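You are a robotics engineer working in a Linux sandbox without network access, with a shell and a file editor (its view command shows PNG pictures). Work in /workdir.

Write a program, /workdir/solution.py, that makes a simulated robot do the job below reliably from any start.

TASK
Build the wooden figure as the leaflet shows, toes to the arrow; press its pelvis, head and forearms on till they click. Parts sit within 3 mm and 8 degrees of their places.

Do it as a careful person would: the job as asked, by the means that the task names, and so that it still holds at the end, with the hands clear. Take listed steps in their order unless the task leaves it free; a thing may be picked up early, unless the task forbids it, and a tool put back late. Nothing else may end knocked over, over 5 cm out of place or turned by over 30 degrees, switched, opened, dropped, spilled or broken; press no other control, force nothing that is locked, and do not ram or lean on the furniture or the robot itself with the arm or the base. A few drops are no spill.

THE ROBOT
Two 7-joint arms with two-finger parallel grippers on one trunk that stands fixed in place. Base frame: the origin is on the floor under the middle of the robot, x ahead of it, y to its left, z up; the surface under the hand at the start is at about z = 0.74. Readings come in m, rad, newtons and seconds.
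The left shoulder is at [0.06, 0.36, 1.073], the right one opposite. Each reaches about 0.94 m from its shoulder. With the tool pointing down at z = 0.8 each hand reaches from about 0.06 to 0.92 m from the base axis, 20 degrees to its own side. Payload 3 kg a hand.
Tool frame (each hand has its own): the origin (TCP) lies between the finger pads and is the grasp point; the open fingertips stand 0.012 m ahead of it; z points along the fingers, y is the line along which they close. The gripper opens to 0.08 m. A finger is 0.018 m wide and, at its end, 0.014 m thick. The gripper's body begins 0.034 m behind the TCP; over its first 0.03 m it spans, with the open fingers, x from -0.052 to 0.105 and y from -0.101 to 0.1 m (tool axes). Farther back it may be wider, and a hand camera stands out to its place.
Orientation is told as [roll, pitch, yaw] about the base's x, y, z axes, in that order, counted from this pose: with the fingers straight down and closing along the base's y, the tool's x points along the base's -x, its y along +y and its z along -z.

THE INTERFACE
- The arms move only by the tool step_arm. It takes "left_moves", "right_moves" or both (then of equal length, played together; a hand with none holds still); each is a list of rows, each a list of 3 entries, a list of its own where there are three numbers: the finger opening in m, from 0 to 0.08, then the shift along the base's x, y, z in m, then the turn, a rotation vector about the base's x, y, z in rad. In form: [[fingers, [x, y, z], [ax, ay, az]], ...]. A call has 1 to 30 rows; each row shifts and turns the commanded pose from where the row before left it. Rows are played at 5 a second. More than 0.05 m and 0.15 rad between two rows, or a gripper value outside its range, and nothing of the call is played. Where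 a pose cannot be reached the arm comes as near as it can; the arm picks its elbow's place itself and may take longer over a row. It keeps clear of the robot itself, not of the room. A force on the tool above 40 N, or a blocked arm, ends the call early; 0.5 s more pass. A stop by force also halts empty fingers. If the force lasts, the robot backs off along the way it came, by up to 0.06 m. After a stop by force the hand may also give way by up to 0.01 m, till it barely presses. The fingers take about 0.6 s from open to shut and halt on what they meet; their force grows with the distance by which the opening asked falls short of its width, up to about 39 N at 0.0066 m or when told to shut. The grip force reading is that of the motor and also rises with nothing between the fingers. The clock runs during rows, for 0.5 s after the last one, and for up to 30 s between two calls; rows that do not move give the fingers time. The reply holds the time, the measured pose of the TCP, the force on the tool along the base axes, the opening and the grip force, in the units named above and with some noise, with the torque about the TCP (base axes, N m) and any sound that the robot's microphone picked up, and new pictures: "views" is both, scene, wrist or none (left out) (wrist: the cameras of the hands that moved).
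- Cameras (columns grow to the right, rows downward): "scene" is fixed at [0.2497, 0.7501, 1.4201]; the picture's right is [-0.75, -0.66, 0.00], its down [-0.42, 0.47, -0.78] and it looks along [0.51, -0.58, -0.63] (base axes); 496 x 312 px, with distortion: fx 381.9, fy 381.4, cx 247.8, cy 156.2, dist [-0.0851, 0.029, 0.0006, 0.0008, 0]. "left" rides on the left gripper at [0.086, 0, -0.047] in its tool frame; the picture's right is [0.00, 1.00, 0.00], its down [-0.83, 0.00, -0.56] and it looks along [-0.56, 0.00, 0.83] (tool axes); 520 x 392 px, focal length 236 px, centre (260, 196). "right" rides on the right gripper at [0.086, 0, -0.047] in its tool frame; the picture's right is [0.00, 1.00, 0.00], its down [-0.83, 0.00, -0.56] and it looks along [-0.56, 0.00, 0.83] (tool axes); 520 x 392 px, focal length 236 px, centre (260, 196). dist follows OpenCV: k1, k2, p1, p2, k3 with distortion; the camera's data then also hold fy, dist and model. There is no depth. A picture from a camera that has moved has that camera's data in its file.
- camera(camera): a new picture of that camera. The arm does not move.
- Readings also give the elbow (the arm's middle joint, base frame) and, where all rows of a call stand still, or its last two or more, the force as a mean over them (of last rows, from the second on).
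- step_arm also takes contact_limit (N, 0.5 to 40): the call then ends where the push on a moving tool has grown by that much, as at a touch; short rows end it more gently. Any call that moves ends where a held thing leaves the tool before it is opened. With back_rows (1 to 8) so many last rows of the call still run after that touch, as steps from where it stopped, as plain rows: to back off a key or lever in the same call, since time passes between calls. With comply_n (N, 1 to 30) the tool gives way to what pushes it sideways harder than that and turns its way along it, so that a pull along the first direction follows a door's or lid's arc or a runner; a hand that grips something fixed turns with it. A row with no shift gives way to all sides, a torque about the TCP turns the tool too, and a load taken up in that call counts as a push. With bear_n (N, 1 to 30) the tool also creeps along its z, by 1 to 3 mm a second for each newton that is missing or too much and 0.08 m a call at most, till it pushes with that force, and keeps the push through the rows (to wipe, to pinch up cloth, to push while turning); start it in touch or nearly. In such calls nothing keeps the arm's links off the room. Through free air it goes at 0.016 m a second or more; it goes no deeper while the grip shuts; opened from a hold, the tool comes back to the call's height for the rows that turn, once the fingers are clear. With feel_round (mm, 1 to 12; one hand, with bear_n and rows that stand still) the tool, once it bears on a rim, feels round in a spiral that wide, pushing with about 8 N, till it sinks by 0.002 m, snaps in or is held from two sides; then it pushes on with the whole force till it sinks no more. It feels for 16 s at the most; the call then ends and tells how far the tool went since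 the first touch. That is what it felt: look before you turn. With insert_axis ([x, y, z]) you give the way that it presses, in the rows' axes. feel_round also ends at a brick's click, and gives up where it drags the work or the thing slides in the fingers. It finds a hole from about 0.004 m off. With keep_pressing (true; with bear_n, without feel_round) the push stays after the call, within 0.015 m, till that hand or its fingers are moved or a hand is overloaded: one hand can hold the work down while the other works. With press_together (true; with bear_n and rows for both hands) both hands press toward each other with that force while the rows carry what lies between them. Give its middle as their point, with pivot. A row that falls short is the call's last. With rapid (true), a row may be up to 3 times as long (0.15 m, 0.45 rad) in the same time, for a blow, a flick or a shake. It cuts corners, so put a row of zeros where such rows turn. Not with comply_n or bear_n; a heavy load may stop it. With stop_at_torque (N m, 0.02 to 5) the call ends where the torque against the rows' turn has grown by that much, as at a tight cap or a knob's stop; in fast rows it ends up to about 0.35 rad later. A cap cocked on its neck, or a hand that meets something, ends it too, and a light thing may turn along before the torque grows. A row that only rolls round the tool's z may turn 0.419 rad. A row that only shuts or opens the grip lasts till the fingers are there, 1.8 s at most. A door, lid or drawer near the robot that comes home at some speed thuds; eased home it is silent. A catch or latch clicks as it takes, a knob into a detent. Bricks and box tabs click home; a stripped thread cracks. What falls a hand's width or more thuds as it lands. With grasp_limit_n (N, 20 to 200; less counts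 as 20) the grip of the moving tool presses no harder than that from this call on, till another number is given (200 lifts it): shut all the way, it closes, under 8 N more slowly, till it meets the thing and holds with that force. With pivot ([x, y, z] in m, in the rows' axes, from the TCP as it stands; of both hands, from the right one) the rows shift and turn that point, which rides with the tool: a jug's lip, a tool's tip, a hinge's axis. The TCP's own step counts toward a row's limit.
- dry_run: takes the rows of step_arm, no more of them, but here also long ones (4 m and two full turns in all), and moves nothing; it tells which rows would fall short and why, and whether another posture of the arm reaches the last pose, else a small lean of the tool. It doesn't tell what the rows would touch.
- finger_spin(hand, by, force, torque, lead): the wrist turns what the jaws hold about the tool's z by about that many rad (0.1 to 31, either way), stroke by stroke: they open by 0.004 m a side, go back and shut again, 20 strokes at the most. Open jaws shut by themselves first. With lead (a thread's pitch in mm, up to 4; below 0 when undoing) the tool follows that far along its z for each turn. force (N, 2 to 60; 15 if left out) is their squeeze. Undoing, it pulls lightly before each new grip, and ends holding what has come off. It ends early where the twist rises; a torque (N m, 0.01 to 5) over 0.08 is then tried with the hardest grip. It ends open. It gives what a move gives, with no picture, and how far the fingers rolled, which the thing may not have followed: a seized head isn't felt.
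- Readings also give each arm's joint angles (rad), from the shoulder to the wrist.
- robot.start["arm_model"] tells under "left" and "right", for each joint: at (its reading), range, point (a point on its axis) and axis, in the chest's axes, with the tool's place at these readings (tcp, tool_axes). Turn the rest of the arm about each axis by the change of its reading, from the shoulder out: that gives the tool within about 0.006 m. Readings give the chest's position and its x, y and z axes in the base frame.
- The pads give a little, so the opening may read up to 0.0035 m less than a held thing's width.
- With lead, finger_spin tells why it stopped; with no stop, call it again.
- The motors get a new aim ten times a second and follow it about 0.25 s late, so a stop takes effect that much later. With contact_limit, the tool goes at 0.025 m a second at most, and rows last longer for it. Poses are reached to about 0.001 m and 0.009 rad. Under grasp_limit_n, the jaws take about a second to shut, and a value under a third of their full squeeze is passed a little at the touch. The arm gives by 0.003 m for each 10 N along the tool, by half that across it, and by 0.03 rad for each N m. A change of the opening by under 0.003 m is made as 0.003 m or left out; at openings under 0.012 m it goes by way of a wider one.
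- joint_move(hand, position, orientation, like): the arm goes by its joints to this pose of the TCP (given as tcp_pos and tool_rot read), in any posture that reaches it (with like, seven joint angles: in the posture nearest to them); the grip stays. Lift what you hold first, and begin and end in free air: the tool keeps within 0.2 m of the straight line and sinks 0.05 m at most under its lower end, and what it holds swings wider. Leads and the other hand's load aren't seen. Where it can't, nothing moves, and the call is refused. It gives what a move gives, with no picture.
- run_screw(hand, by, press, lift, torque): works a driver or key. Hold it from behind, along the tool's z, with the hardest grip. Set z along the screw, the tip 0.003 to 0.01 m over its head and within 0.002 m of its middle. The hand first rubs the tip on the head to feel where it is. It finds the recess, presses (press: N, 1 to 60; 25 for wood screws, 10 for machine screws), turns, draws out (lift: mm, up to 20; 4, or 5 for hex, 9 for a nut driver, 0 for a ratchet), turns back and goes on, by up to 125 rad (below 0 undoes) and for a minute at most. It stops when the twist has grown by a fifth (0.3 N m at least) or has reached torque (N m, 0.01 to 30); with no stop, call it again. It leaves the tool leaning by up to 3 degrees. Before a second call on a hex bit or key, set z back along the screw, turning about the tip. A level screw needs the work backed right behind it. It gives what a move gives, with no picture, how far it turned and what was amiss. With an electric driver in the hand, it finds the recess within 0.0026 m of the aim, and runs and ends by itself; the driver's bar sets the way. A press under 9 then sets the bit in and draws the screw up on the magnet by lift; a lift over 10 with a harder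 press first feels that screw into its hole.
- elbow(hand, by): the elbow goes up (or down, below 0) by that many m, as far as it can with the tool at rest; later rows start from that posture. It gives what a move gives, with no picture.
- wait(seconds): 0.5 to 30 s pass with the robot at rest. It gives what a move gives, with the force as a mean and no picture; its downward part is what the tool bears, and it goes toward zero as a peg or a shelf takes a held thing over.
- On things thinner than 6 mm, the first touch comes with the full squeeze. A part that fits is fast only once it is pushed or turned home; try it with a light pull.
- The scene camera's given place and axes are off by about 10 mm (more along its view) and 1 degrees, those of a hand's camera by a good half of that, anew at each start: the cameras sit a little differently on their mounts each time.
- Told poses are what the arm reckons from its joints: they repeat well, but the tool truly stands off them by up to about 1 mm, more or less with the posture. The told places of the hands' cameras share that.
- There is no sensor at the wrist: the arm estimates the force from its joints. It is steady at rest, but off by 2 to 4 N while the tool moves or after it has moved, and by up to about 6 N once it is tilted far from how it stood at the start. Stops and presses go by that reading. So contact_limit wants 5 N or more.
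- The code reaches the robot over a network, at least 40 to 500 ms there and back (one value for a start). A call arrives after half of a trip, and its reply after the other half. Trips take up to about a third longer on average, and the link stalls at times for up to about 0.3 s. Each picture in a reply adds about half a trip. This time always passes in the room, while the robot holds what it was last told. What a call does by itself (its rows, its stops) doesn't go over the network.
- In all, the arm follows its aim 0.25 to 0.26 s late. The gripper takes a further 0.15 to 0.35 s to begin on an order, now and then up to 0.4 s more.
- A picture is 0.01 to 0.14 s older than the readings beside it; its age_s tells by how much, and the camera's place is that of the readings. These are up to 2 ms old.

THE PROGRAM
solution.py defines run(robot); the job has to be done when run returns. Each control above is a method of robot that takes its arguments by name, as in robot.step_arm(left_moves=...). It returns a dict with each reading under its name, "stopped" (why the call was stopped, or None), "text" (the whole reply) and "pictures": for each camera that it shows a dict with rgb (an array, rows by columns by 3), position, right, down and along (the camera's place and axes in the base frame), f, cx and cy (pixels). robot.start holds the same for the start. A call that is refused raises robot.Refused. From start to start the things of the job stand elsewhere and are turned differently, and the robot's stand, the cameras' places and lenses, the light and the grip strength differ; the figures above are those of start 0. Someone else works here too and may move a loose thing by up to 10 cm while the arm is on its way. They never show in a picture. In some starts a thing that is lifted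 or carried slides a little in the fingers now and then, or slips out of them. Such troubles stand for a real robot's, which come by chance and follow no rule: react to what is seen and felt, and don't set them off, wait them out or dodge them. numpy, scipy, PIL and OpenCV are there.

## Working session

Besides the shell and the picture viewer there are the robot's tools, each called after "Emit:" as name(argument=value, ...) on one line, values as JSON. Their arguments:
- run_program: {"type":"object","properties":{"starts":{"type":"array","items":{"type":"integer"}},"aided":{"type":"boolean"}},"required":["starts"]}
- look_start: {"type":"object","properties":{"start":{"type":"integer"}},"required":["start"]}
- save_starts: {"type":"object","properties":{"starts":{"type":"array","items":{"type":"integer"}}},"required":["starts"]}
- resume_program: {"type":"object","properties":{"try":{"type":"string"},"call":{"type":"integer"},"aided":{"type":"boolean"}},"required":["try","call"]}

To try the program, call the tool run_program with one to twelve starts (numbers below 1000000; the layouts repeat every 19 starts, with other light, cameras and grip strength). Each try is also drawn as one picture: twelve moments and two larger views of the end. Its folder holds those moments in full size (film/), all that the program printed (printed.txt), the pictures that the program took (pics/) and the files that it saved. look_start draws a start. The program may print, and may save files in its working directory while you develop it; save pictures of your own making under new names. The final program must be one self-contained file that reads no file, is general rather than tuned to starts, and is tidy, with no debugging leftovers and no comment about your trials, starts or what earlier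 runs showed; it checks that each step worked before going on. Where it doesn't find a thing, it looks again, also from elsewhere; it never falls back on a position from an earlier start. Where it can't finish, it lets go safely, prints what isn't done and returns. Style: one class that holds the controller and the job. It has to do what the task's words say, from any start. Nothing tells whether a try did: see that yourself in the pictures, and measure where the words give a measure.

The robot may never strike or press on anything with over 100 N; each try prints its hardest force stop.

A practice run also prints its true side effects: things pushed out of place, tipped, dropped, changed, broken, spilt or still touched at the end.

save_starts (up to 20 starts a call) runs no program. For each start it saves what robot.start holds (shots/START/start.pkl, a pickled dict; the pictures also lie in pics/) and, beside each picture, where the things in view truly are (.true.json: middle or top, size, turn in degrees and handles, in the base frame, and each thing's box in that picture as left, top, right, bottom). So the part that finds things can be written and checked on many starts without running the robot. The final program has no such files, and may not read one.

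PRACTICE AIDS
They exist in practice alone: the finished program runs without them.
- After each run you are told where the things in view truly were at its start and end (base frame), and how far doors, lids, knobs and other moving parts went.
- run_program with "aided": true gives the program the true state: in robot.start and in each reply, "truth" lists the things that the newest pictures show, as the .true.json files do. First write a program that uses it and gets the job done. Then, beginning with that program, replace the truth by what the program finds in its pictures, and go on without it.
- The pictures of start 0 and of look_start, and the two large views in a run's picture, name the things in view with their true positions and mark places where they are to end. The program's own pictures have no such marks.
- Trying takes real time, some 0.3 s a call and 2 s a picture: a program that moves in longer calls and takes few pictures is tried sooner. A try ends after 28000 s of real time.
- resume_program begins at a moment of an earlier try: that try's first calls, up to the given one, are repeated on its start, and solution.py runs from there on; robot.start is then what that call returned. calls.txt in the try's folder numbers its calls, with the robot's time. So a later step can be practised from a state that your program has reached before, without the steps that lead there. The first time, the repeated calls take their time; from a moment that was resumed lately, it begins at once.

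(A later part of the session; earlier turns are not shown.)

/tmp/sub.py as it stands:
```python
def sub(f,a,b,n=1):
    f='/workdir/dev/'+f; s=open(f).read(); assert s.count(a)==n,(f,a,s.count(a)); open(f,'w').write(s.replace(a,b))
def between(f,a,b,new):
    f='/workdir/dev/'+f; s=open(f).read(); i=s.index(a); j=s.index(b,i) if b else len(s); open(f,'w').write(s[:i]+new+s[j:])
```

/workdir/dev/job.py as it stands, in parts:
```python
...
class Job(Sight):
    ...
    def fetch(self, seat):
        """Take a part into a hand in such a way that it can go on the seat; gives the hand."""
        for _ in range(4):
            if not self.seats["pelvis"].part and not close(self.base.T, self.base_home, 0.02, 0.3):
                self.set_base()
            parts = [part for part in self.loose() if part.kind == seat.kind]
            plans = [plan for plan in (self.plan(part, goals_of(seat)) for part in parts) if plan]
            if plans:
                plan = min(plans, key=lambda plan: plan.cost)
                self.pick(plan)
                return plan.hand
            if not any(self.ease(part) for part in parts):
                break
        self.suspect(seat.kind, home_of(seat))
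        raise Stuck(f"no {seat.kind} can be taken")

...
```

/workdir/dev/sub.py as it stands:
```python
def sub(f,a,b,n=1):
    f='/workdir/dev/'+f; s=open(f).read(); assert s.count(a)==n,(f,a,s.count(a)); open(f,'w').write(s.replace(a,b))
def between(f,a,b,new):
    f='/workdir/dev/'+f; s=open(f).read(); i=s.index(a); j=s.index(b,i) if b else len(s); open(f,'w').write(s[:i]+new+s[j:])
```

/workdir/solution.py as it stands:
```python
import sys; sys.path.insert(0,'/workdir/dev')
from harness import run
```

```bash
cd /workdir/dev; sed -n 450,740p job.py
```

```text
    def crowds(self, part, sites, room=None):
        """Whether a loose part would be under the base at each site, or too near the figure to be gripped."""
        if room is None:
            room = 0.018 if part.kind in ROUND and abs(part.T[2, 2]) > 0.95 else 0.03
        return cKDTree(apply(part.T, SHAPES[part.kind].skin)[:, :2]).query(sites[..., :2])[0] < 0.068 + room

    def shut_off(self, part):
        """Whether the figure, once it has grown as far as this part, would keep both arms from it."""
        seats = list(self.seats.values())
        seats = [seat for seat in seats[:max(k for k, seat in enumerate(seats) if seat.kind == part.kind)] if seat.kind != part.kind]
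        points = np.vstack([self.fixtures] + [apply(facing(self.site) @ seat.on_base, SHAPES[seat.kind].skin) for seat in seats])
        grasps = self.grasps(part, points)
        for grasp in grasps:
            grasp.after = shifted(grasp.tool, LIFT * Z)
        return not any(len(self.reachable(hand, grasps, points, cKDTree(points))) > 1 for hand in HANDS)

    def move_base(self, place):
        """Stand the base at a place with its arrow toward the robot, in two goes if need be; tells whether it stands so."""
        goals = [table_goal(facing(place) @ turn(Z, yaw), 4 * abs(yaw) + 2 * bool(yaw)) for yaw in np.radians(np.arange(-180, 180, 30))]
        for _ in range(4):
            if close(self.base.T, facing(place), 0.012, 0.12):
                return True
            plan = self.plan(self.base, goals) or self.uncover(self.base, goals) and self.plan(self.base, goals)
            if not plan:
                break
            self.pick(plan)
            self.put_down(plan.hand, goals)
        return False

    def make_way(self, part):
        """Move the base aside if it keeps the arms from a good grip on a part."""
        def cost(base_pose):
            stood = self.base.T
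            self.carry(self.base, base_pose)
            plan = self.plan(part, self.free_spots(part))
            self.carry(self.base, stood)
            return plan.grasp.cost if plan else 100

        places, enough = self.base_places(0.5, 0.078), cost(pose(-Z)) + 1.5
        while len(places) and cost(self.base.T) > enough:
            place = places[np.linalg.norm(places - self.site, axis=1).argmin()]
            if cost(facing(place)) < enough:
                self.move_base(place)
            places = places[np.linalg.norm(places - place, axis=1) > 0.035]

    def set_base(self):
        """Clear a site where both hands can work, fetch forward what the figure would shut off, and stand the base there."""
        if self.base.T is None:
            self.lose(self.base, "can't be found")
        if not upright(self.base.T):
            self.remove(self.base)
            self.lose(self.base, "had fallen over")
        places = self.base_places(0.15)
        cost = 2 * abs(places[:, 0] - 0.6) + 3 * abs(places[:, 1]) + 0.08 * sum(self.crowds(part, places) for part in self.loose())
        while np.isfinite(cost.min(initial=np.inf)):
            self.site = places[cost.argmin()]
            awkward = [part for part in sorted(self.loose(), key=lambda part: part.T[0, 3])
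                       if self.crowds(part, self.site) or behind(middle_of(part), self.site, 0.4) and self.shut_off(part)]
            for part in [part for part in awkward if not self.set_aside(part, limit=3.0)]:
                self.make_way(part)
                self.remove(part)
            if not any(self.crowds(part, self.site, 0.008) for part in self.loose()) and self.move_base(self.site):
                break
            cost[np.linalg.norm(places - self.site, axis=1) < 0.025] = np.inf
        self.base_home, self.site = self.base.T, self.base.T[:3, 3]

    def tool_over(self, hand, seat, height, aside=(0, 0, 0)):
        """The tool pose that holds its part so high over the seat, shifted and turned aside if need be."""
        return home_of(seat) @ pose([*aside[:2], height]) @ turn(Z, seat.spin + aside[2]) @ inv(self.held[hand].grip)

    def over_seat(self, hand, seat):
        """Where the held part's hole is, seen from its seat."""
        return (inv(home_of(seat)) @ self.tool(hand) @ self.held[hand].grip)[:3, 3]

    def sink(self, hand, seat, height, step):
        """Push the held part along its pin down to a height, giving way to the pin; tells whether it got there freely."""
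        goal = shifted(self.tool(hand), (height - self.over_seat(hand, seat)[2]) * home_of(seat)[:3, 2])
        return not self.slide(hand, goal, step=step, contact_limit=9, comply_n=2)["stopped"]

    def wriggle(self, hand, seat):
        """Twist the held part to and fro about its seat's axis while bearing down on it."""
        home = home_of(seat)
        goals = [home @ pose(-depth * Z) @ turn(Z, angle) @ inv(home) @ self.tool(hand)
                 for depth, angle in ((0.003, 0.06), (0.007, -0.06), (0.01, 0))]
        self.slide(hand, *goals, step=0.0005, contact_limit=15, comply_n=2)

    def thread(self, hand, seat):
        """Slip the held part over the tip of its pin and on as far as the hand may go, feeling for the hole if need be."""
        way, carrier, tip = self.way_to(hand, goals_of(seat)), seat.carrier.part, apply(seat.at, seat.pin * Z)
        part, seat.spin, views = self.held[hand], way.goal.spin, self.views_from(hand, way)
        deepest = max(way.height, 0.003) if seat.kind in CLICKING else way.height
        self.measure_mounted(carrier, views)
        turns = [(0, 0, 0.07), (0, 0, -0.07)] * (seat.kind in ("pelvis", "chest"))
        for aside in [(0, 0, 0), (0, 0, 0), *turns, *[apply(turn(Z, k * np.pi / 3), 0.002 * X) for k in (0, 3, 1, 4, 2, 5)]]:
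            self.check_grip(hand)
            self.way_out[hand] = self.tool_over(hand, seat, way.goal.hover)
            self.measure_mounted(carrier, views + [self.look(hand, self.tool_over(hand, seat, seat.pin + 0.014))], tip)
            self.check_grip(hand)
            self.slide(hand, self.tool_over(hand, seat, seat.pin + 0.003, aside), step=0.005, contact_limit=9)
            free = self.sink(hand, seat, seat.pin - 0.007, 0.0008)
            if not free and seat.kind == "pelvis" and self.over_seat(hand, seat)[2] < seat.pin:
                self.wriggle(hand, seat)
            self.look(hand)
            *off, height = self.over_seat(hand, seat)
            if np.linalg.norm(np.subtract(off, aside[:2])) < 0.0035 and height < seat.pin - 0.005:
                if free and deepest < seat.pin - 0.008:
                    self.sink(hand, seat, deepest, 0.003)
                return
            self.slide(hand, shifted(self.tool(hand), (seat.pin + 0.014 - height) * home_of(seat)[:3, 2]), step=0.005)
            views = [self.look(hand, T) for T in way.viewpoints]
        raise Stuck(f"the {seat.kind} doesn't go on its pin")

    def press(self, hand, seat, clicks):
        """Press the held part home, harder each time, till so many clicks have been heard in all."""
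        axis = home_of(seat)[:3, 2]
        rows = {hand + "_moves": [[0.0, list(-0.0006 * axis), [0, 0, 0]]] * 14}
        if seat.kind != "forearm":
            self.call("step_arm", **rows, contact_limit=12, comply_n=2)
        for force in (21, 28, 34):
            self.call("step_arm", **rows, contact_limit=max(force - axis @ self.state[hand + "_contact_force"], 5))
            if self.clicks >= clicks:
                return

    def assume(self, seat, part):
        """Take it that a part sits on a seat; a round one counts as not turned."""
        seat.part, part.T = part, home_of(seat) @ turn(Z, 0.0 if seat.kind in ROUND else seat.spin)
        part.mounted, part.carrier, part.height, part.sure = True, seat.carrier.part, TABLE + seat.on_base[2, 3], False

    def confirm(self, seat, *views, least=0.55):
        """Whether a seat's part is seen on it, in these views or in new ones; if not, it counts as gone astray."""
        part = seat.part
        part.sure = bool(views) and self.sits(part, views, least)
        if not part.sure:
            views = self.views_of(middle_of(part), 2, 0.5)
            self.measure_mounted(part.carrier, views)
            part.sure = self.sits(part, views, least)
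        if not part.sure:
            seat.part, part.mounted, part.T = None, False, None
        return part.sure

    def mount(self, seat, *views):
        """Put a part on its seat and see that it sits there; one that is found nowhere else may be on it already."""
        if seat.kind == "forearm" and not (seat.carrier.part and seat.carrier.part.sure):
            self.mount(seat.carrier)
        astray = [part for part in self.parts if part.kind == seat.kind and part.T is None]
        if astray and not seat.part:
            self.assume(seat, astray[0])
            if self.confirm(seat, least=0.35 if seat.threaded else 0.55):
                return
        if not seat.part:
            hand = self.fetch(seat)
            part, clicks, seat.threaded = self.held[hand], self.clicks, False
            self.thread(hand, seat)
            self.assume(seat, part)
            seat.threaded = True
            if seat.kind in CLICKING:
                self.press(hand, seat, clicks + 1)
            views = [self.let_go(hand)]
        if not self.confirm(seat, *views):
            self.suspect(seat.kind, home_of(seat))
            raise Stuck(f"the {seat.kind} doesn't sit on its pin")

    def fasten(self):
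        """Press the clicking parts again, the last one first, till each of them has been heard to take."""
        seats = [seat for seat in self.seats.values() if seat.kind in CLICKING and seat.part]
        for seat in seats[::-1]:
            plan = self.clicks < len(seats) and self.plan(seat.part, None)
            if plan:
                self.grip(plan)
                self.press(plan.hand, seat, len(seats))
                self.let_go(plan.hand)
        if self.clicks < len(seats):
            raise Stuck("no click was heard")

    def swing_chest(self, angle):
        """Turn the chest on the spine by one of the forearms, and a little more for the play in the shoulder."""
        plans = [plan for plan in (self.plan(self.seats[hand + " forearm"].part, None) for hand in HANDS) if plan]
        if not plans:
            raise Stuck("no forearm can be gripped")
        plan, chest = min(plans, key=lambda plan: plan.cost), self.seats["chest"].part
        self.grip(plan)
        swing = chest.T @ turn(Z, angle + 0.015 * np.sign(angle)) @ inv(chest.T)
        self.slide(plan.hand, swing @ self.tool(plan.hand), step=0.0015, contact_limit=7)
        self.carry(chest, swing @ chest.T)
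        self.let_go(plan.hand)

    def inspect(self):
        """See that the head and the arms are still on; put back what is not."""
        views = self.views_of(middle_of(self.seats["neck"].part), 2, 0.5)
        self.measure_mounted(self.seats["chest"].part, views)
        for seat in self.seats.values():
            if seat.kind in ("head", "upper arm", "forearm"):
                if seat.part:
                    self.assume(seat, seat.part)
                self.mount(seat, *views)
        self.fasten()

    def straighten(self):
        """Bring the whole figure's shoulders in line with its legs."""
        chest = self.seats["chest"].part
        for _ in range(4):
            self.inspect()
            along, across, _ = chest.T[:3, 0] @ self.base.T[:3, :3]
            angle = np.arctan(across / along)
            if abs(angle) < 0.03:
                return
            self.swing_chest(-angle)
        raise Stuck("the chest doesn't turn straight")

    def foot_angle(self, seat):
        """Look at a foot on its rod and tell by how much its toes are turned outward."""
        views = self.views_of(apply(home_of(seat), [0, -0.01, 0.008]), 2, 0.9)
        self.measure_mounted(self.base, views)
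        self.find_spin(seat.part, views)
        return (seat.side * gap(home_of(seat), seat.part.T)[1][2] + 1.2) % (2 * np.pi) - 1.2

    def stroke(self, seat, start, end, ignored=()):
        """The best way to turn a foot with a fingertip against its side or, where there is no room, on its instep; or None."""
        points, side, way = self.obstacles(seat.part, *ignored), seat.side, np.sign(start - end)
        tree, choices = cKDTree(points), []
        for on_top, opening, tilt, flip in itertools.product((False, True), (0.03, 0.06), (0.3, 0.5), (1, -1)):
            reach = opening / 2 + 0.007
            place = [side * reach, -0.022, 0.0101] if on_top else [side * way * (reach + 0.017), -0.028, 0.0025 + 0.009 * np.sin(tilt)]
            touch = backed(frame(place, [0, np.sin(tilt), -np.cos(tilt)], flip * Y), 0.012)
            angles = np.linspace(start, end - 0.35 * way, 4) if on_top else np.linspace(start + 0.2 * way, end, 4)
            arc = [home_of(seat) @ turn(Z, side * angle) @ touch for angle in angles]
            chain = [backed(arc[0], 0.05), *arc, backed(arc[-1], 0.05)]
            room = self.gripper_room(chain, opening, points).min()
            for hand in HANDS if room > 0.002 else ():
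                (posture,), (cost,) = self.reach(hand, [chain], tree)
                choices.append((cost + 9 * on_top + 0.5 * self.parked(hand) - 50 * room, hand, posture, chain, opening, on_top))
        return min((choice for choice in choices if np.isfinite(choice[0])), key=lambda choice: choice[0], default=None)

    def nudge(self, seat, start, end):
        """Turn a foot on its rod from one angle to another."""
        while not (stroke := self.stroke(seat, start, end)):
            if not self.clear_round(self.base, lambda blockers: self.stroke(seat, start, end, blockers)):
                raise Stuck(f"the {seat.name} can't be reached")
        (_, hand, posture, chain, opening, on_top), side, way = stroke, seat.side, np.sign(start - end)
        self.travel(hand, chain[0], posture)
        self.fingers(hand, opening, 1)
        self.way_out[hand] = chain[0]
        if self.slide(hand, backed(chain[1], 0.004 * on_top), step=0.005, contact_limit=9)["stopped"]:
            raise Stuck(f"a finger met something on its way to the {seat.name}")
        self.way_out[hand] = chain[-1]
        self.slide(hand, *[backed(T, -0.0012 * on_top) for T in chain[1:-1]], step=0.004)
        self.slide(hand, shifted(chain[-2], 0.002 * side * way * home_of(seat)[:3, 0] * (not on_top)), chain[-1], step=0.008)
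        self.way_out[hand], seat.part.T = None, home_of(seat) @ turn(Z, side * end)

    def square(self, seat):
        """Turn a foot till its toes point the arrow's way."""
        aim, angle = 0.02, self.foot_angle(seat)
        for _ in range(6):
            if abs(angle) < 0.06:
                return
            end = max(aim, angle - 1.2) if angle > 0 else 0.0
            self.nudge(seat, angle, end)
            before, angle = angle, self.foot_angle(seat)
            if end == aim and before > 0 and abs(angle) < 0.2:
                aim += 0.01 - angle
        raise Stuck(f"the {seat.name} doesn't turn to the arrow")

    def steps(self):
        """What is to be done, in order: the words for it, the method and its seats, and whether all later steps need it."""
        squaring = [(f"turn the {hand} foot to the arrow", self.square, [self.seats[hand + " foot"]], False) for hand in HANDS]
        steps = [("find the parts", self.explore, [], True), ("stand the base in reach", self.set_base, [], True)]
        for seat in list(self.seats.values())[1:]:
            steps += squaring * (seat.kind == "pelvis") + [(f"put the {seat.name} on", self.mount, [seat], True)]
            steps += [step for step in squaring if step[2][0] is seat]
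            steps += [("press the clicking parts home", self.fasten, [], False)] * (seat.kind in CLICKING)
        steps += [("see that the figure stands whole", self.inspect, [], False), *squaring]
        return steps + [("set the shoulders straight", self.straighten, [], False)]

    def build(self):
        steps, undone = self.steps(), {}
        for k, (words, method, seats, needed) in enumerate(steps):
            undone[words] = self.persist(method, *seats, tries=8 if needed else 3)
            if undone[words] and needed:
                undone.update({later[0]: "not begun" for later in steps[k + 1:]})
                break
        for hand in HANDS:
            self.in_doubt = False
            undone[f"take the {hand} hand away"] = self.persist(self.park, hand, tries=3)
        for hand in HANDS:
            if self.held[hand]:
                self.lower(hand)
        print("\n".join(f"Not done: {words} ({amiss})." for words, amiss in undone.items() if amiss) or "The figure is built.")
```

```bash
cd /workdir/dev; export OPENBLAS_NUM_THREADS=1; python3 - <<'E'
from sub import *
sub('job.py','''gives the hand."""
        for _ in range(4):''','''gives the hand."""
        for _ in range(6):''')
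E
cat sight.py
```

```text
from find import *
from net import segment

# Views of the table's left half: where the camera is, the spot that it looks at, and the way that the fingers point.
SURVEY = [((0.40, 0.38, 1.07), (0.58, 0.38), (1, 0)), ((0.36, 0.12, 1.07), (0.50, 0.12), (1, 0.3)),
          ((0.58, 0.04, 1.12), (0.60, 0.28), (0.4, 1)), ((0.58, 0.12, 1.13), (0.74, 0.06), (1, -0.4)),
          ((0.70, 0.20, 1.11), (0.84, 0.10), (1, -0.8)), ((0.66, 0.34, 1.11), (0.79, 0.36), (1, 0.1)),
          ((0.56, 0.44, 1.10), (0.62, 0.24), (0.2, -1)), ((0.56, 0.28, 1.12), (0.52, 0.30), (1, 0.2))]
STUBBY = (*REVERSIBLE, "head")
PAD = np.array([0, 0, 0.003])


def middle_of(part):
    return apply(part.T, SHAPES[part.kind].middle)


def upright(T):
    return T[2, 2] > 0.999


def unlikeliness(part, grip, axes):
    """The cost of believing that a held part has gone to another grip; it slides most easily along the last of the axes."""
    shift = (apply(grip @ inv(part.grip), PAD) - PAD) @ axes
    off_pads = np.linalg.norm((apply(grip, SHAPES[part.kind].skin) - PAD)[:, ::2], axis=1).min() > 0.007
    return 40 * np.hypot(*shift[:2]) + 4 * abs(shift[2]) + 0.15 * np.linalg.norm(gap(part.grip, grip)[1]) + off_pads


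class Sight(Motion):
    # ---- seeing ----

    def bodies(self, *ignored):
        """The pieces and poses of all known parts, standing or held."""
        held = [(part, self.tool(hand) @ part.grip) for hand, part in self.held.items() if part and part not in ignored]
        return [(SHAPES[part.kind].pieces, T) for part, T in [(part, part.T) for part in self.standing(*ignored)] + held]

    def loose(self, *ignored):
        return [part for part in self.standing(*ignored) if not part.mounted]

    def look(self, hand, *goals, step=0.015, settling=False):
        """Take a picture, after a short move if there is a goal; what the hand holds is measured in it."""
        if goals:
            reply = self.slide(hand, *goals, step=step, views="wrist")
        else:
            reply = self.fingers(hand, self.opening[hand], 1, views="wrist")
        if reply["stopped"]:
            raise Stuck("the hand was stopped on its way")
        picture = reply["pictures"][hand]
        rgb = (picture["rgb"] * self.gains[hand]).round().clip(0, 255).astype(np.uint8)
        view = SimpleNamespace(rgb=rgb, maps=segment(rgb), told=told_camera(picture), f=picture["f"],
                               centre=np.array([picture["cx"], picture["cy"]]) - 0.5, tool=self.tool(hand))
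        view.T = nudged(view.told, self.mount_error[hand])
        view.hand = [(finger_pieces(self.width(hand)), view.tool)]
        part = self.held[hand]
        if part:
            self.measure_grip(hand, view, settling)
            view.hand.append((SHAPES[part.kind].pieces, view.tool @ part.grip))
        view.clear = clear_mask(view)
        return view

    def holds(self, hand):
        return self.width(hand) > 0.45 * self.held[hand].width

    def measure_grip(self, hand, view, settling):
        """Find how the held part sits: it settles along the fingers as they shut, and may slide down or pivot later."""
        part = self.held[hand]
        if not self.holds(hand):
            raise Stuck(f"the {part.kind} has slipped out")
        others, down = self.bodies(part), unit(-view.tool[2, :3] * [1, 0, 1])
        axes = frame([0, 0, 0], Z if settling else down, Y)[:3, :3]
        slack = [0.0004, 0.0003, 0.0015] if settling else [0.0002, 0.0001, 0.0004]
        rolls = (part.kind == "pelvis") * (1 - (part.grip[:3, 2] @ axes[:, 1:]) ** 2)
        riders = self.riders() if part is self.base else []
        T, share, count = fit(part.kind, part.grip, [view], others, slack, [0.01, *0.004 + 0.026 * rolls], axes, 0.003,
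                              held=True, riders=riders)
        if share < 0.75:
            shifts = [0 * Z, *(0.004 * np.vstack([X, -X, Z, -Z])), *np.outer([0.006, 0.012, 0.019, 0.027], down)]
            starts = [shifted(turn(Y, pivot) @ part.grip, shift) for shift in shifts for pivot in (0, 0.25, -0.25)]
            starts += [turn(axis, angle) @ part.grip for axis in (X, -X, Y, -Y) for angle in (0.5, 1.0) if part.kind in STUBBY]
            turn_slack = [0.15, *0.015 + 0.135 * np.maximum(rolls, part.kind in STUBBY)]
            fits = [fit(part.kind, start, [view], others, [0.0008, 0.0008, 0.004], turn_slack, axes, 0.005, held=True, riders=riders)
                    for start in starts]
            merits = [found * min(length / (0.8 * count + 1), 1) - unlikeliness(part, slid, axes) for slid, found, length in fits]
            if max(merits) > max(share + 0.15, 0.55):
                T, share, count = fits[np.argmax(merits)]
        part.grip, part.doubts = (T, 0) if share > 0.45 else (part.grip, part.doubts + 1)

    def check_grip(self, hand):
        part = self.held[hand]
        if part.doubts > 1:
            raise Stuck(f"the {part.kind} doesn't sit in the fingers as it should")
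        if not close(inv(part.grip), inv(part.taken), 0.009, 0.12 if part.kind == "pelvis" else np.pi):
            raise Stuck(f"the {part.kind} has slid too far in the fingers")

    def overview(self, hand):
        """Views of the table's half on a hand's side; with each search they lie farther from the usual places."""
        views, mirror = [], np.array([1, HANDS[hand], 1])
        for eye, at, heading in SURVEY:
            stray = self.random.uniform(-1, 1, 3) * (0.008 + 0.015 * min(self.searches, 3))
            for aside in ((0, 0, 0), (-0.04, 0, 0.07), (-0.08, 0.03, 0.14)):
                goal = aimed((np.add(eye, aside) + stray) * mirror, (np.append(at, TABLE) + 2 * stray * [1, 1, 0]) * mirror,
                             np.append(heading, 0) * mirror)
                if self.gripper_room([goal], OPEN, self.obstacles())[0] > 0.025:
                    try:
                        self.travel(hand, goal)
                    except Stuck:
                        continue
                    self.opening[hand] = OPEN
                    views.append(self.look(hand))
                    break
        return views

    def explore(self):
        """Calibrate the hands' cameras and map the table."""
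        views = []
        for hand in HANDS:
            self.gains[hand] = white_balance(self.robot.start["pictures"][hand]["rgb"])
            seen = self.overview(hand)
            self.mount_error[hand], misfit = calibrate(seen)
            if misfit > 0.001:
                seen += self.overview(hand)
                self.mount_error[hand], misfit = calibrate(seen)
            views += seen
        self.map_table(views)
        self.in_doubt = any(part.T is None for part in self.parts)

    def map_table(self, views):
        (self.front, self.back, self.end), self.boards, easel = find_scenery(views)
        self.take_stock(views)
        taken = cKDTree(self.obstacles()[len(self.fixtures):, :2])
        pegs = [peg for peg in find_pegs(views, self.boards) if taken.query(peg[:2])[0] > 0.004]
        pegs += [part.T[:3, 3] for part in self.loose() if part.T[2, 2] > 0.99 and board_distance(self.boards, part.T[:3, 3]) < 0]
        self.fixtures = np.vstack([easel] + [block([x - 0.001, x + 0.001], [y - 0.001, y + 0.001], BOARD + np.array([0.003, 0.008]))
                                             for x, y, _ in pegs])

    def take_stock(self, views):
        """Find the figure and all loose parts anew."""
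        T = find_base(views, self.riders())
        if T is not None:
            self.carry(self.base, T)
        loose = [part for part in self.parts if not part.mounted]
        for part in loose:
            part.T = None
        rods = [part.T @ pose([x, 0, 0]) for part in self.standing() if part is self.base for x in (0.014, -0.014)]
        known = self.bodies() + [(ROD_ROOM, rod) for rod in rods]
        for kind, T in find_parts(views, [part.kind for part in loose], self.level, (self.front, self.end), (self.back, 0.66), known):
            if all(np.linalg.norm((T - rod)[:2, 3]) > 0.006 for rod in rods):
                next(part for part in loose if part.kind == kind and part.T is None).T = T

    def search(self):
        """Look over the whole table again."""
        self.take_stock([view for hand in HANDS for view in self.overview(hand)])
        self.in_doubt, self.unseen = False, self.unseen[:0]
        self.searches = self.searches + 1 if any(part.T is None for part in self.parts) else 0

    def views_of(self, point, count, elevation):
        """Pictures of a point on the figure from so many sides."""
        points, views = self.obstacles(), []
        tree, options = cKDTree(points), []
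        for azimuth, rise in itertools.product(np.radians(np.arange(90, 271, 22.5)), (elevation, elevation + 0.3)):
            toward = np.array([np.cos(azimuth) * np.cos(rise), np.sin(azimuth) * np.cos(rise), np.sin(rise)])
            for sense in (1, -1):
                T = aimed(point + 0.19 * toward, point, sense * toward * [1, 1, 0])
                if self.gripper_room([T], OPEN, points)[0] > 0.012:
                    options.append((toward, T, abs(azimuth - np.pi) + rise))
        choices = [[cost + extra + 0.5 * self.parked(hand), hand, toward, T, posture] for hand in HANDS if options
                   for (toward, T, extra), posture, cost in zip(options, *self.reach(hand, [[o[1]] for o in options], tree))]
        while len(views) < count:
            cost, hand, toward, T, posture = min(choices, key=lambda choice: choice[0], default=[np.inf] * 5)
            if not np.isfinite(cost):
                raise Stuck("there is no place to look from")
            self.travel(hand, T, posture)
            views.append(self.look(hand))
            choices = [choice for choice in choices if choice[1] == hand and choice[2] @ toward < 0.88]
        return views

    def carry(self, part, T):
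        """Note a new pose for a part, and for all that sits on it."""
        for rider in self.figure():
            if rider.carrier is part:
                self.carry(rider, T @ inv(part.T) @ rider.T)
        part.T = T

    def riders(self):
        """The bodies on the base, with their poses in its frame."""
        return [(SHAPES[part.kind].pieces, inv(self.base.T) @ part.T) for part in self.figure()[1:]]

    def lose(self, part, why):
        """Give up what was believed about a part's place."""
        self.in_doubt, part.sure = True, False
        if not part.mounted:
            part.T = None
        raise Stuck(f"the {part.kind} {why}")

    def suspect(self, kind, T):
        """Keep clear of the room that a part would take at this pose, till the table has been looked over."""
        self.unseen, self.in_doubt = np.vstack([self.unseen, apply(T, SHAPES[kind].skin)]), True

    def recognise(self, part, views):
        """Measure a loose part in close views; it may turn out to be of another kind, or to be gone."""
        others, kind = self.bodies(part), part.kind
        rivals = [p for p in self.parts if not p.mounted and p not in self.held.values()
                  and 0.55 < SHAPES[p.kind].volume / SHAPES[kind].volume < 1.8]
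        found = identify(views, apply(part.T, SHAPES[kind].skin), {p.kind for p in rivals}, self.level, others, [(kind, part.T)])
        best = max(found, key=lambda k: found[k][0] * (1.03 if k == kind else 1), default=None)
        if best is not None:
            T, share, _ = fit(best, found[best][1], views, others, *leeway(found[best][1]), search=0.002)
        if best is None or share < 0.55:
            self.lose(part, "is not where it was")
        part.T = T
        if best != kind:
            next(p for p in rivals if p.kind == best).kind, part.kind = kind, best
            raise Stuck(f"what looked like the {kind} is the {best}")

    def refit(self, part, views, tip):
        """Correct the pose of a part of the figure if enough of its outline is found; the trunk takes the whole figure along."""
        others, T = self.bodies(part, *self.held.values()), part.T
        if upright(self.base.T) and T[2, 2] > 0.99:
            T = frame([*T[:2, 3], part.height], Z, T[:3, 0])
        turn_slack = [0.002, 0.002, 0.05] if part is self.base else [0.01, 0.01, 0.06]
        T, share, count = fit(part.kind, T, views, others, [0.003, 0.003, 0.001], turn_slack, search=0.006)
        if share < 0.5 or count < 20:
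            return False
        if tip is not None:
            T = fit(part.kind, T, views, others, 0.0005, 1e-4, search=0.0015, near=tip)[0]
        if part.kind in ("pelvis", "chest"):
            self.carry(self.base, shifted(self.base.T, (apply(T, SHAPES[part.kind].middle) - middle_of(part)) * [1, 1, 0]))
        self.carry(part, T)
        return True

    def measure_mounted(self, part, views, tip=None):
        """Measure a part of the figure, most of all round a pin's tip; where too little of it shows, go by the whole figure."""
        limb = part.kind in ("upper arm", "forearm")
        if limb:
            self.measure_mounted(part.carrier, views)
        if self.refit(part, views, tip):
            return
        others = self.bodies(*self.held.values(), *self.figure())
        T, share, count = fit("base", self.base.T, views, others, [0.003, 0.003, 0.0005], [0.001, 0.001, 0.04], search=0.008,
                              riders=self.riders())
        if count > 40 and share < 0.5:
            self.lose(self.base, "is not where it was")
        if count > 40:
            self.carry(self.base, T)
        if not self.refit(part, views, tip) and limb and wood_share(part.kind, part.T, views, self.bodies(part, *self.held.values())) < 0.3:
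            self.lose(part, "is not on the figure")

    def find_spin(self, foot, views):
        """Find how a foot is turned on its rod; its toes can't point at the other rod."""
        gain = judge(views, apply(foot.T, 0.008 * Z), 0.05, 0.0015, self.bodies(foot))
        outward = unit((foot.T - self.base.T)[:3, 3] * [1, 1, 0])
        poses = [(foot.T @ turn(Z, angle), angle) for angle in np.arange(-np.pi, np.pi, 0.12)]
        T = max((choice for choice in poses if choice[0][:3, 1] @ outward < 0.8),
                key=lambda choice: gain("foot", choice[0]) - 30 * abs(choice[1]))[0]
        fitted = fit("foot", T, views, self.bodies(foot), 0.0007, [0.003, 0.003, 0.1], search=0.003)[0]
        foot.T = T @ turn(Z, gap(T, fitted)[1][2])

    def sits(self, part, views, least):
        """Whether views show a mounted part where it should be: so great a share of its wood and outline, or more yet of its wood."""
        if part.kind == "foot":
            self.find_spin(part, views)
        others, axes = self.bodies(part), part.T[:3, :3]
        T, share, count = fit(part.kind, part.T, views, others, [0.0015, 0.0015, 0.002], [0.015, 0.015, 0.3], axes, 0.004)
        near = np.linalg.norm(gap(part.T, T)[0]) < min(0.007, 0.24 * np.ptp(SHAPES[part.kind].skin[:, 2]))
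        return near and wood_share(part.kind, T, views, others) > least + 0.25 * (share < least or count < 12)
```

```bash
cd /workdir/dev; cat harness.py; cat offall.sh; cat s.sh; ls ../runs | tail -20
```

```text
"""dev wrapper: logs everything, saves views and per-step states"""
import re, sys, os, time, pickle, traceback, builtins
import job, sight, find, motion
from job import *
np.set_printoptions(precision=1,suppress=True,linewidth=200)
NAMES={'figure base':'base','figure foot':'foot','figure shin':'shin','knee ball':'knee','figure thigh':'thigh','waist ball':'waist','figure chest':'chest','figure neck':'neck','upper arm':'upper arm','figure pelvis':'pelvis','figure head':'head','figure forearm':'forearm'}
def log(*a):
    with open('out.txt','a') as f: builtins.print(*a,file=f)
def job_print(t):
    if not t.startswith('Mishap'): builtins.print(t[:200])
    elif not isinstance(sys.exc_info()[1],Stuck): log('!! Error',traceback.format_exc()[-700:])
job.print=job_print
mm=lambda v:np.asarray(v)*1000
def stuck_init(self,*a): Exception.__init__(self,*a); log('!! STUCK',*a,'@',traceback.extract_stack()[-2].name)
Stuck.__init__=stuck_init
_fit=sight.fit; LAST={'fit':(0,0,0)}
def fit_spy(*a,**k): r=_fit(*a,**k); LAST['fit']=r; return r
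sight.fit=job.fit=fit_spy
def sh(): return f'sh{LAST["fit"][1]:.2f}/{LAST["fit"][2]}'
class Dev(Job):
    tries=8
    def __init__(s,robot,saved=None):
        if saved: s.__dict__.update(saved); s.robot=robot; s.state.update(robot.start); s.patch()
        else: super().__init__(robot); s.n=0
        s.nv=0; s.vf=open('views.pkl','wb'); s.t0=time.time()
    def patch(s):
        for k,v in vars(Job(SimpleNamespace(start=s.state))).items(): s.__dict__.setdefault(k,v)
        for k,t in figure_seats().items():
            if k!='base': s.seats[k].at,s.seats[k].pin,s.seats[k].spins=t.at,t.pin,t.spins; s.seats[k].__dict__.setdefault('threaded',False)
            s.seats[k].on_base=t.on_base; p=s.seats[k].part
            if p is not None: p.__dict__.setdefault('carrier',None if k=='base' else s.seats[k].carrier.part); p.__dict__.setdefault('height',TABLE+t.on_base[2,3])
        if s.base_home is None and s.site is not None: s.base_home=facing(s.site)
        for p in s.parts:
            for k,v in (('carrier',None),('height',TABLE),('sure',True)): p.__dict__.setdefault(k,v)
    first=0
    def steps(s):
        s.list=super().steps()[s.first:int(open('/workdir/dev/last.txt').read())+1 if os.path.exists('/workdir/dev/last.txt') else None]; s.step=s.first-1; return s.list
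    def persist(s,step,*a,**k):
        if step==s.park: return super().persist(step,*a,**k)
        s.step+=1; log(f'== step {s.step} {s.list[s.step-s.first][0]} c{s.n} t{s.state["time"]:.1f} real{time.time()-s.t0:.0f}')
        d={k:v for k,v in s.__dict__.items() if k not in('robot','vf','list')}; d['state']={k:v for k,v in s.state.items() if k!='pictures'}
        pickle.dump(d,open(f'state{s.step}.pkl','wb'))
        return super().persist(step,*a,tries=min(s.tries,k['tries']))
    def call(s,control,**a):
        try: r=super().call(control,**a)
        except s.robot.Refused as e: log('   refused',control,str(e)[:260],'from',np.round(s.joints(a['hand']),2).tolist() if 'hand' in a else '','like',np.round(a.get('like',0),2).tolist()); raise
        s.n+=1
        with open('joints.pkl','ab') as f: pickle.dump(dict(n=s.n,control=control,args=a,text=r['text'],time=r['time'],q={h:s.joints(h) for h in HANDS},tool={h:s.tool(h) for h in HANDS}),f)
        ex=[l for l in r['text'].split('\n') if not l.startswith(('left_','right_','time','chest','stop')) and 'joints allow' not in l and 'hardest press' not in l]
        hs=[h for h in HANDS if h+'_moves' in a or a.get('hand')==h]
        if r['stopped'] or ex or a.get('contact_limit',0)>10 or traceback.extract_stack()[-2].name=='press':
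            log(f"   c{s.n} {control} lim={a.get('contact_limit')}",re.sub(r'stopped in |the force on the tool|\(\w+ hand\)','',str(r['stopped']))[:70],ex,*[f"{h[0]} F{np.array(r[h+'_contact_force'])} p{mm(r[h+'_tcp_pos'])}" for h in hs])
        return r
    def look(s,hand,*g,**k):
        s.state.pop('pictures',None)
        try: return super().look(hand,*g,**k)
        finally:
            p=s.state.get('pictures',{}).get(hand)
            if p is not None:
                part=s.held[hand]; pickle.dump(dict(png=cv2.imencode('.png',p['rgb'])[1],told=told_camera(p),err=s.mount_error[hand],gain=s.gains[hand],f=p['f'],centre=np.array([p['cx'],p['cy']])-0.5,tool=s.tool(hand),width=s.width(hand),side=hand,call=s.n,step=getattr(s,'step',-1),
                    held=(part.kind,part.grip) if part else None,held_number=part.number if part else None,numbers=[q.number for q in s.standing()],mounted=[q.mounted for q in s.standing()],
                    tools={h:(s.tool(h),s.width(h),(s.held[h].kind,s.held[h].grip) if s.held[h] else None) for h in HANDS},
                    bodies=[(q.kind,q.T) for q in s.standing()],boards=s.boards,truth=s.state.get('truth')),s.vf); s.vf.flush(); s.nv+=1
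    def terr(s,part,T=None):
        T=part.T if T is None else T
        if T is None: return ''
        c=np.vstack([p.corners for p in SHAPES[part.kind].pieces]); c=apply(T,(c.min(0)+c.max(0))/2)
        ts=[t for t in s.state.get('truth') or [] if NAMES.get(t['name'])==part.kind]
        if not ts: return ''
        t=min(ts,key=lambda t:np.linalg.norm(c-t['centre'])); return f"err{mm(c-t['centre'])} tilt{np.degrees(np.arccos(T[2,2].clip(-1,1))):.0f}/{t['tilt']} yaw{np.degrees(np.arctan2(T[1,0],T[0,0])):.0f}/{t['yaw']:.0f}"
    def measure_grip(s,hand,view,settling):
        p=s.held[hand]; g=p.grip
        try: super().measure_grip(hand,view,settling)
        finally:
            m=SHAPES[p.kind].middle; d=mm(apply(p.grip,m)-apply(g,m)); a=np.degrees(gap(g,p.grip)[1])
            if abs(d).max()>0.5 or abs(a).max()>1 or LAST['fit'][1]<0.7: log(f'   v{s.nv} grip {p.kind} d{d} a{a}',sh(),s.terr(p,view.tool@p.grip))
    def measure_mounted(s,p,views,tip=None):
        g=p.T
        try: super().measure_mounted(p,views,tip)
        finally: log(f'   v{s.nv-1} carrier {p.kind} d{mm(p.T[:3,3]-g[:3,3])} a{np.degrees(gap(g,p.T)[1])}',sh(),s.terr(p))
    def recognise(s,p,views):
        g=p.T; super().recognise(p,views); m=SHAPES[p.kind].middle; log(f'   v{s.nv-1} see {p.kind} d{mm(apply(p.T,m)-apply(g,m))}',sh(),s.terr(p))
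    def sits(s,p,views,least):
        r=super().sits(p,views,least); log(f'   v{s.nv-1} sits {p.kind} {r} d{mm(gap(p.T,LAST["fit"][0])[0])}',sh(),f'w{wood_share(p.kind,LAST["fit"][0],views,s.bodies(p)):.2f}',s.terr(p)); return r
    def refit(s,p,views,tip):
        r=super().refit(p,views,tip)
        if not r: log(f'   v{s.nv-1} weak {p.kind}',sh())
        return r
    def take_stock(s,views):
        super().take_stock(views); log(f'v{s.nv} stock missing',[p.kind for p in s.parts if p.T is None],'lying',[p.kind for p in s.standing() if p.T[2,2]<0.95 and not p.mounted])
    def explore(s):
        super().explore(); log('scene',np.round([s.front,s.back,s.end],2).tolist(),len(s.boards),*[mm(e) for e in s.mount_error.values()])
        pickle.dump({'T':[p.T for p in s.parts]}|{k:getattr(s,k) for k in ('boards','fixtures','front','back','end')}|{'start':{k:v for k,v in s.robot.start.items() if k not in('pictures','truth')}},open('scene.pkl','wb'))
    def grip(s,plan):
        g=plan.grasp; log(f'c{s.n} grip {plan.part.kind} {plan.hand} at{mm(plan.part.T[:3,3])} tilt{np.degrees(np.arccos(-g.tool[2,2].clip(-1,1))):.0f} w{mm(g.width):.0f}+{mm(g.opening-g.width):.0f} cost{plan.cost:.1f}'); super().grip(plan)
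    def put_down(s,hand,goals):
        p=s.held[hand]; super().put_down(hand,goals); log(f'   put {p.kind} at{mm(p.T[:3,3])} z{p.T[2,2]:.2f}',sh())
    def over_seat(s,hand,seat):
        r=super().over_seat(hand,seat); log(f'   v{s.nv-1} c{s.n} over seat {mm(r)} pin{mm(seat.pin):.0f} F{np.array(s.state[hand+"_contact_force"])}'); return r
    def foot_angle(s,seat):
        a=super().foot_angle(seat); log(f'   v{s.nv-1} foot angle {np.degrees(a):.1f}',sh(),s.terr(seat.part)); return a
    def swing_chest(s,a): log(f'   swing {np.degrees(a):.1f}'); super().swing_chest(a)
    def nudge(s,seat,a,b): log(f'   nudge {np.degrees(a):.1f} -> {np.degrees(b):.1f}'); super().nudge(seat,a,b)
def run(robot,cls=Dev):
    first,saved=0,None
    if os.path.exists('/workdir/dev/resume.txt'):
        r,first=open('/workdir/dev/resume.txt').read().split(); first=int(first); saved=pickle.load(open(f'/workdir/runs/{r}/state{first}.pkl','rb'))
    d=cls(robot,saved)
    d.first=first
    try: d.build(); builtins.print('done',d.n,d.nv,d.state['time'])
    except Exception as e: log(traceback.format_exc()[-900:]); builtins.print('failed',repr(e))
#!/bin/bash
export OPENBLAS_NUM_THREADS=1; cd /workdir/dev
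L=${1:-list(range(19))}
timeout 560 python3 offline.py "($L)[0::2]" $2 > /tmp/o0 2>&1 & timeout 560 python3 offline.py "($L)[1::2]" $2 > /tmp/o1 2>&1; wait; cat /tmp/o0 /tmp/o1 | sort -n | cut -c1-260
#!/bin/bash
# s.sh RUNPREFIX : mishaps per run
for d in /workdir/runs/$1*; do echo "## $(basename $d)"; awk '/^== step/{st=$3} /^c[0-9]+ grip/{g=$1" "$3" "$4} /STUCK|leant|refused|left the tool|pop|Error|stock missing \[.[a-z]/{sub(/^ +/,""); print "s" st, "[" g "]", $0}' $d/out.txt | sed 's/!! STUCK//; s/  */ /g; s/refused joint_move//' | cut -c1-${2:-170} | uniq -c -w 60 | sed 's/^ *//' | head -${3:-25}; done
033_start84
034_start84
035_start81
036_start77
037_start77
038_start77
039_start77
040_start77
041_start86
041_start87
041_start88
041_start89
041_start90
041_start91
042_start92
042_start93
042_start94
042_start95
042_start96
042_start97
```

```bash
cd /workdir/dev; ./offall.sh '[0,3,6,9,12,16]'
```

```text
0 ok 440 128s site[0.6 0. ] + pelvis; + foot; B
3 ok 433 89s site[0.6 0. ] + pelvis; B
6 ok 463 136s site[0.6 0. ] + upper arm; NO head; B; + head; B
9 ok 421 99s site[0.58 0.  ] + neck; B
12 ok 459 117s site[0.6 0. ] + neck; + thigh; B; + foot
16 ok 420 108s site[0.62 0.  ] B
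```

```bash
cd /workdir/runs/042_start92; grep -n "== step" out.txt | head -8; sed -n 1,70p out.txt | cut -c1-200; sed -n 128,140p calls.txt | cut -c1-140
```

```text
1:== step 0 find the parts c0 t0.0 real0
4:== step 1 stand the base in reach c34 t59.2 real84
9:== step 2 put the left foot on c48 t116.0 real154
25:== step 3 turn the left foot to the arrow c115 t259.8 real231
31:== step 4 put the right foot on c134 t299.9 real245
99:== step 5 turn the right foot to the arrow c296 t628.8 real434
105:== step 6 put the left shin on c315 t672.5 real448
115:== step 7 put the right shin on c333 t722.1 real483
== step 0 find the parts c0 t0.0 real0
v16 stock missing [] lying ['pelvis', 'head']
scene [0.54, 1.27, -0.62] 2 [ 4.4 -2.7  4.7  0.5 -4.6  2.1] [-4.3 -2.4  6.   1.6 -4.6  9.1]
== step 1 stand the base in reach c34 t59.2 real84
c34 grip base right at[670.4 -58.7 739.6] tilt0 w32+16 cost0.0
   v17 carrier base d[-0.2  0.  -0. ] a[ 0.1 -0.   0.1] sh0.99/820 err[-0.8 -0.7 -0.4] tilt0/0 yaw-56/-56
   v18 grip base d[ 0.1 -0.   1.5] a[ 0.   0.1 -0. ] sh0.97/445 err[-0.1 -0.  -1.5] tilt0/0 yaw-56/-56
   put base at[623.4  -0.9 739.2] z1.00 sh1.00/397
== step 2 put the left foot on c48 t116.0 real154
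c48 grip foot left at[710.6 363.5 739.9] tilt0 w18+16 cost0.9
   v23 see foot d[ 0.2 -0.4 -0.1] sh0.99/198 err[ 0.3 -1.1  0.2] tilt0/0 yaw143/143
   v24 grip foot d[-0.1  0.5  0.2] a[ 0.  -0.3  0. ] sh1.00/91 err[ 0.6 -1.5 -0.5] tilt0/0 yaw143/143
   c58 joint_move lim=None stopped : the held thing left the tool; the commanded pose is now the  ['heard: thud'] l F[ 0.5 -2.5  0.8] p[ 673.6   55.3 1002. ]
!! STUCK the arm was stopped on its way @ follow
v41 stock missing [] lying ['pelvis', 'neck', 'head']
c93 grip foot left at[787.8  94.2 740.3] tilt0 w18+16 cost1.6
   v42 see foot d[-0.2  0.1 -0.4] sh1.00/173 err[-0.1 -0.7  0.4] tilt0/0 yaw100/100
   v45 carrier base d[ 0.4 -0.2 -0.9] a[ 0.  0. -0.] sh0.96/580 err[ 0.2 -1.1 -1.3] tilt0/0 yaw-90/-90
   v46 carrier base d[-0.3  0.4 -0.1] a[-0.  -0.  -0.1] sh0.60/103 err[-0.2 -0.7 -1.4] tilt0/0 yaw-90/-90
   v46 c110 over seat [  0.4   0.1 164.6] pin162 F[ 0.2 -1.7 -1.1]
   v47 c112 over seat [ -0.    0.2 155. ] pin162 F[ 0.  -1.4  0.8]
   v47 c112 over seat [ -0.    0.2 155. ] pin162 F[ 0.  -1.4  0.8]
   c114 step_arm lim=None None ['heard: thud'] l F[ 0.4 -2.1 -0.3] p[624.3  13.  896.4]
   v48 sits foot True d[ 0.1 -1.  -0.8] sh0.75/48 w0.83 err[-2.4 -7.9 -0.9] tilt0/0 yaw-89/-126
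== step 3 turn the left foot to the arrow c115 t259.8 real231
   v50 carrier base d[ 0.8 -0.6  0. ] a[ 0.  -0.1  0.1] sh0.95/808 err[ 0.4 -1.3 -1.4] tilt0/0 yaw-90/-90
   v50 foot angle 36.5 sh0.68/127 err[ 0.7 -0.9 -0.9] tilt0/0 yaw-127/-126
   nudge 36.5 -> 1.1
   v52 carrier base d[-0.1  0.   0.1] a[0.  0.  0.1] sh0.96/809 err[ 0.3 -1.3 -1.2] tilt0/0 yaw-90/-90
   v52 foot angle -1.0 sh0.68/133 err[ 0.2 -0.5 -0.8] tilt0/0 yaw-89/-88
== step 4 put the right foot on c134 t299.9 real245
c134 grip foot left at[717.6  32.6 740.2] tilt38 w18+8 cost2.3
   v54 see foot d[ 0.2  0.6 -0.7] sh0.85/210 err[0.2 1.6 2. ] tilt0/162 yaw175/-6
   c143 step_arm lim=None row 6 : the held thing left the tool; the commanded pose is now the me [] l F[-0.8 -1.1  0.3] p[718.4  38.3 798.7]
!! STUCK the hand was stopped on its way @ look
   c146 step_arm lim=20 None [] l F[-1.2 -1.6  0.1] p[718.3  38.1 800.9]
v72 stock missing [] lying ['pelvis', 'neck', 'head']
c179 grip foot left at[722.1  36.5 740.6] tilt27 w18+16 cost2.7
   v73 see foot d[-0.1 -0.8 -1. ] sh0.73/188 err[0.2 0.1 2.1] tilt0/162 yaw179/-2
   v74 grip foot d[-0.1  0.3 -1.4] a[-0.   1.3  0. ] sh0.88/60 err[-0.4  0.5  2.7] tilt1/163 yaw179/-1
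   v75 grip foot d[-0.   0.3 -0. ] a[ 0.1  0.2 -0.1] sh0.18/66 err[-0.2 -0.6  2.6] tilt0/164 yaw-25/155
   v76 grip foot d[ 1.6  0.1 -1.7] a[-0.1  5.  -0.2] sh0.16/64 err[-0.2  0.1  4. ] tilt5/164 yaw-25/156
   v76 carrier base d[ 0.2  0.  -0.8] a[-0.   0.1  0.4] sh1.00/429 err[ 0.3 -1.  -1.2] tilt0/0 yaw-90/-90
   v77 carrier base d[ 0.1 -0.1 -0. ] a[-0.  -0.1 -0.3] sh0.96/56 err[ 0.3 -1.  -1.2] tilt0/0 yaw-90/-90
   v77 c196 over seat [  0.4  -0.1 165.2] pin162 F[ 1.9 -2.4 -0.4]
   v78 c198 over seat [  0.2   0.5 157.4] pin162 F[ 3.5 -3.8  2.1]
   v80 grip foot d[ 0.3 -0.  -0.8] a[-0.   0.2  0. ] sh0.97/64 err[ 1.  -0.3  4.6] tilt5/164 yaw-25/155
   v81 carrier base d[-0.5 -0.2  0.1] a[ 0.  -0.  -0.5] sh1.00/58 err[-0.3 -0.2 -1.2] tilt0/0 yaw-91/-90
   v81 c203 over seat [  0.3  -0.5 165.6] pin162 F[ 0.8 -1.   0. ]
   v82 c205 over seat [  0.    0.8 157.3] pin162 F[2.5 0.3 3. ]
   v85 carrier base d[-0.7 -0.1 -0.1] a[ 0.   0.  -0.5] sh1.00/57 err[ 0.  -0.4 -1.3] tilt0/0 yaw-91/-91
   v85 c210 over seat [  1.8   0.1 164.9] pin162 F[ 1.5 -1.4  0.2]
   v86 c212 over seat [  0.3   0.8 157.9] pin162 F[ 1.6 -0.4  3.9]
   v89 carrier base d[-0.1 -0.3  0.3] a[-0.   0.  -0.5] sh0.97/58 err[-0.  -0.6 -1. ] tilt0/0 yaw-92/-91
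   v89 c217 over seat [ -1.4   0.1 165.4] pin162 F[ 1.3 -3.3  0.4]
   v90 grip foot d[-0.1 -0.1  0.6] a[ 0.  -0.1  0.1] sh0.97/60 err[0.4 0.5 3.9] tilt1/170 yaw-27/154
   v90 c219 over seat [ -0.    0.5 157.2] pin162 F[ 2.3 -4.1  2.8]
   v93 carrier base d[-0.2 -0.1 -0.3] a[ 0.  -0.   0.1] sh1.00/58 err[-0.3 -0.8 -1.3] tilt0/0 yaw-92/-91
   v93 c224 over seat [  1.1   1.6 165.6] pin162 F[ 0.1 -1.8  0.3]
   c225 step_arm lim=9 row 10 :  changed by as much as was asked; the commanded pose now lies [] l F[-0.6 -0.7  0. ] p[622.4 -15.5 935.2]
   v94 c226 over seat [  0.5   0.6 162.8] pin162 F[-0.6 -1.  -0.5]
   v97 carrier base d[0.  0.2 0.1] a[-0.  0.  0.] sh0.92/61 err[-0.2 -0.5 -1.2] tilt0/0 yaw-92/-91
   v97 c231 over seat [ -0.8  -1.5 165. ] pin162 F[ 1.2 -1.2 -0.2]
   v98 c233 over seat [ -0.2   0.7 157.7] pin162 F[ 0.5 -1.1  3.8]
   v101 carrier base d[-0.4 -0.4 -0. ] a[ 0.  -0.  -0.3] sh1.00/58 err[-0.7 -1.  -1.2] tilt0/0 yaw-92/-92
   v101 c238 over seat [ -0.6   2.1 165.4] pin162 F[ 1.5 -2.1 -1.3]
   v102 c240 over seat [ -0.5   1.  158.2] pin162 F[ 2.4 -4.4  1.2]
   v105 carrier base d[-0.   0.1  0.2] a[-0.   0.1 -0.1] sh0.98/58 err[ 0.4 -0.8 -1. ] tilt0/0 yaw-92/-92
   v105 c245 over seat [  0.9  -2.2 165.8] pin162 F[ 1.5 -1.8 -0.6]
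   c246 step_arm lim=9 row 10 :  changed by as much as was asked; the commanded pose now lies [] l F[ 1.4 -1.5  0.8] p[620.1 -16.1 936.2]
128 288.2 s step_arm
129 291.5 s joint_move
130 293.6 s joint_move
131 294.5 s step_arm
132 297.6 s joint_move
133 299.0 s joint_move
134 299.9 s step_arm
135 302.4 s joint_move
136 304.7 s joint_move
137 306.8 s joint_move
138 308.5 s step_arm
139 310.4 s step_arm
140 312.4 s step_arm
```

```bash
cd /workdir/dev; echo "042_start92 4" > resume.txt; echo 6 > last.txt; cp stub.txt ../solution.py
```

```text
(no output)
```

Emit:
resume_program(try="042_start92", call=134, aided=true)

```text
start 92: the program ran to its end; ended at 581 s after 125 calls; force stops 0; side effects: none; picture: runs/043_start92/film.png
truly, at the start (base frame, m): figure base middle [0.671, -0.058, 0.832], turned -56.0 degrees; figure foot middle [0.8, 0.097, 0.747], turned 100.0 degrees; figure shin middle [0.591, 0.163, 0.769], turned 76.0 degrees; knee ball middle [0.635, 0.232, 0.747], turned -145.0 degrees; figure thigh middle [0.648, 0.117, 0.769], turned 44.0 degrees; figure foot middle [0.718, 0.374, 0.747], turned 143.0 degrees; figure shin middle [0.845, 0.261, 0.777], turned 28.0 degrees; knee ball middle [0.784, 0.424, 0.747], turned -74.0 degrees; figure thigh middle [0.764, 0.258, 0.777], turned 51.0 degrees; waist ball middle [0.809, -0.086, 0.748], turned 21.0 degrees; figure chest middle [0.899, -0.294, 0.778], turned -49.0 degrees; figure neck middle [0.757, -0.349, 0.754], turned 133.0 degrees; upper arm middle [0.65, -0.215, 0.77], turned -142.0 degrees; upper arm middle [0.862, -0.089, 0.77], turned 92.0 degrees; figure pelvis middle [0.791, -0.4, 0.763], turned -142.0 degrees; figure head middle [0.589, -0.227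, 0.753], turned 133.0 degrees
truly, at the end (base frame, m): figure base middle [0.624, -0.001, 0.832], turned -90.0 degrees; figure foot middle [0.612, 0.012, 0.769], turned -88.0 degrees; figure shin middle [0.591, 0.163, 0.769], turned 76.0 degrees; knee ball middle [0.635, 0.232, 0.747], turned -145.0 degrees; figure thigh middle [0.648, 0.117, 0.769], turned 44.0 degrees; figure foot middle [0.612, -0.014, 0.769], turned -91.0 degrees; figure shin middle [0.624, 0.013, 0.806], turned 32.0 degrees; knee ball middle [0.784, 0.424, 0.747], turned -74.0 degrees; figure thigh middle [0.764, 0.258, 0.777], turned 51.0 degrees; waist ball middle [0.809, -0.086, 0.748], turned 21.0 degrees; figure chest middle [0.899, -0.294, 0.778], turned -49.0 degrees; figure neck middle [0.757, -0.349, 0.754], turned 133.0 degrees; upper arm middle [0.65, -0.215, 0.77], turned -142.0 degrees; upper arm middle [0.862, -0.089, 0.77], turned 92.0 degrees; figure pelvis middle [0.791, -0.4, 0.763], turned -142.0 degrees; figure head middle [0.589, -0.227, 0.753], turned 133.0 degrees
The figure is built.
done 259 45 581.3
```

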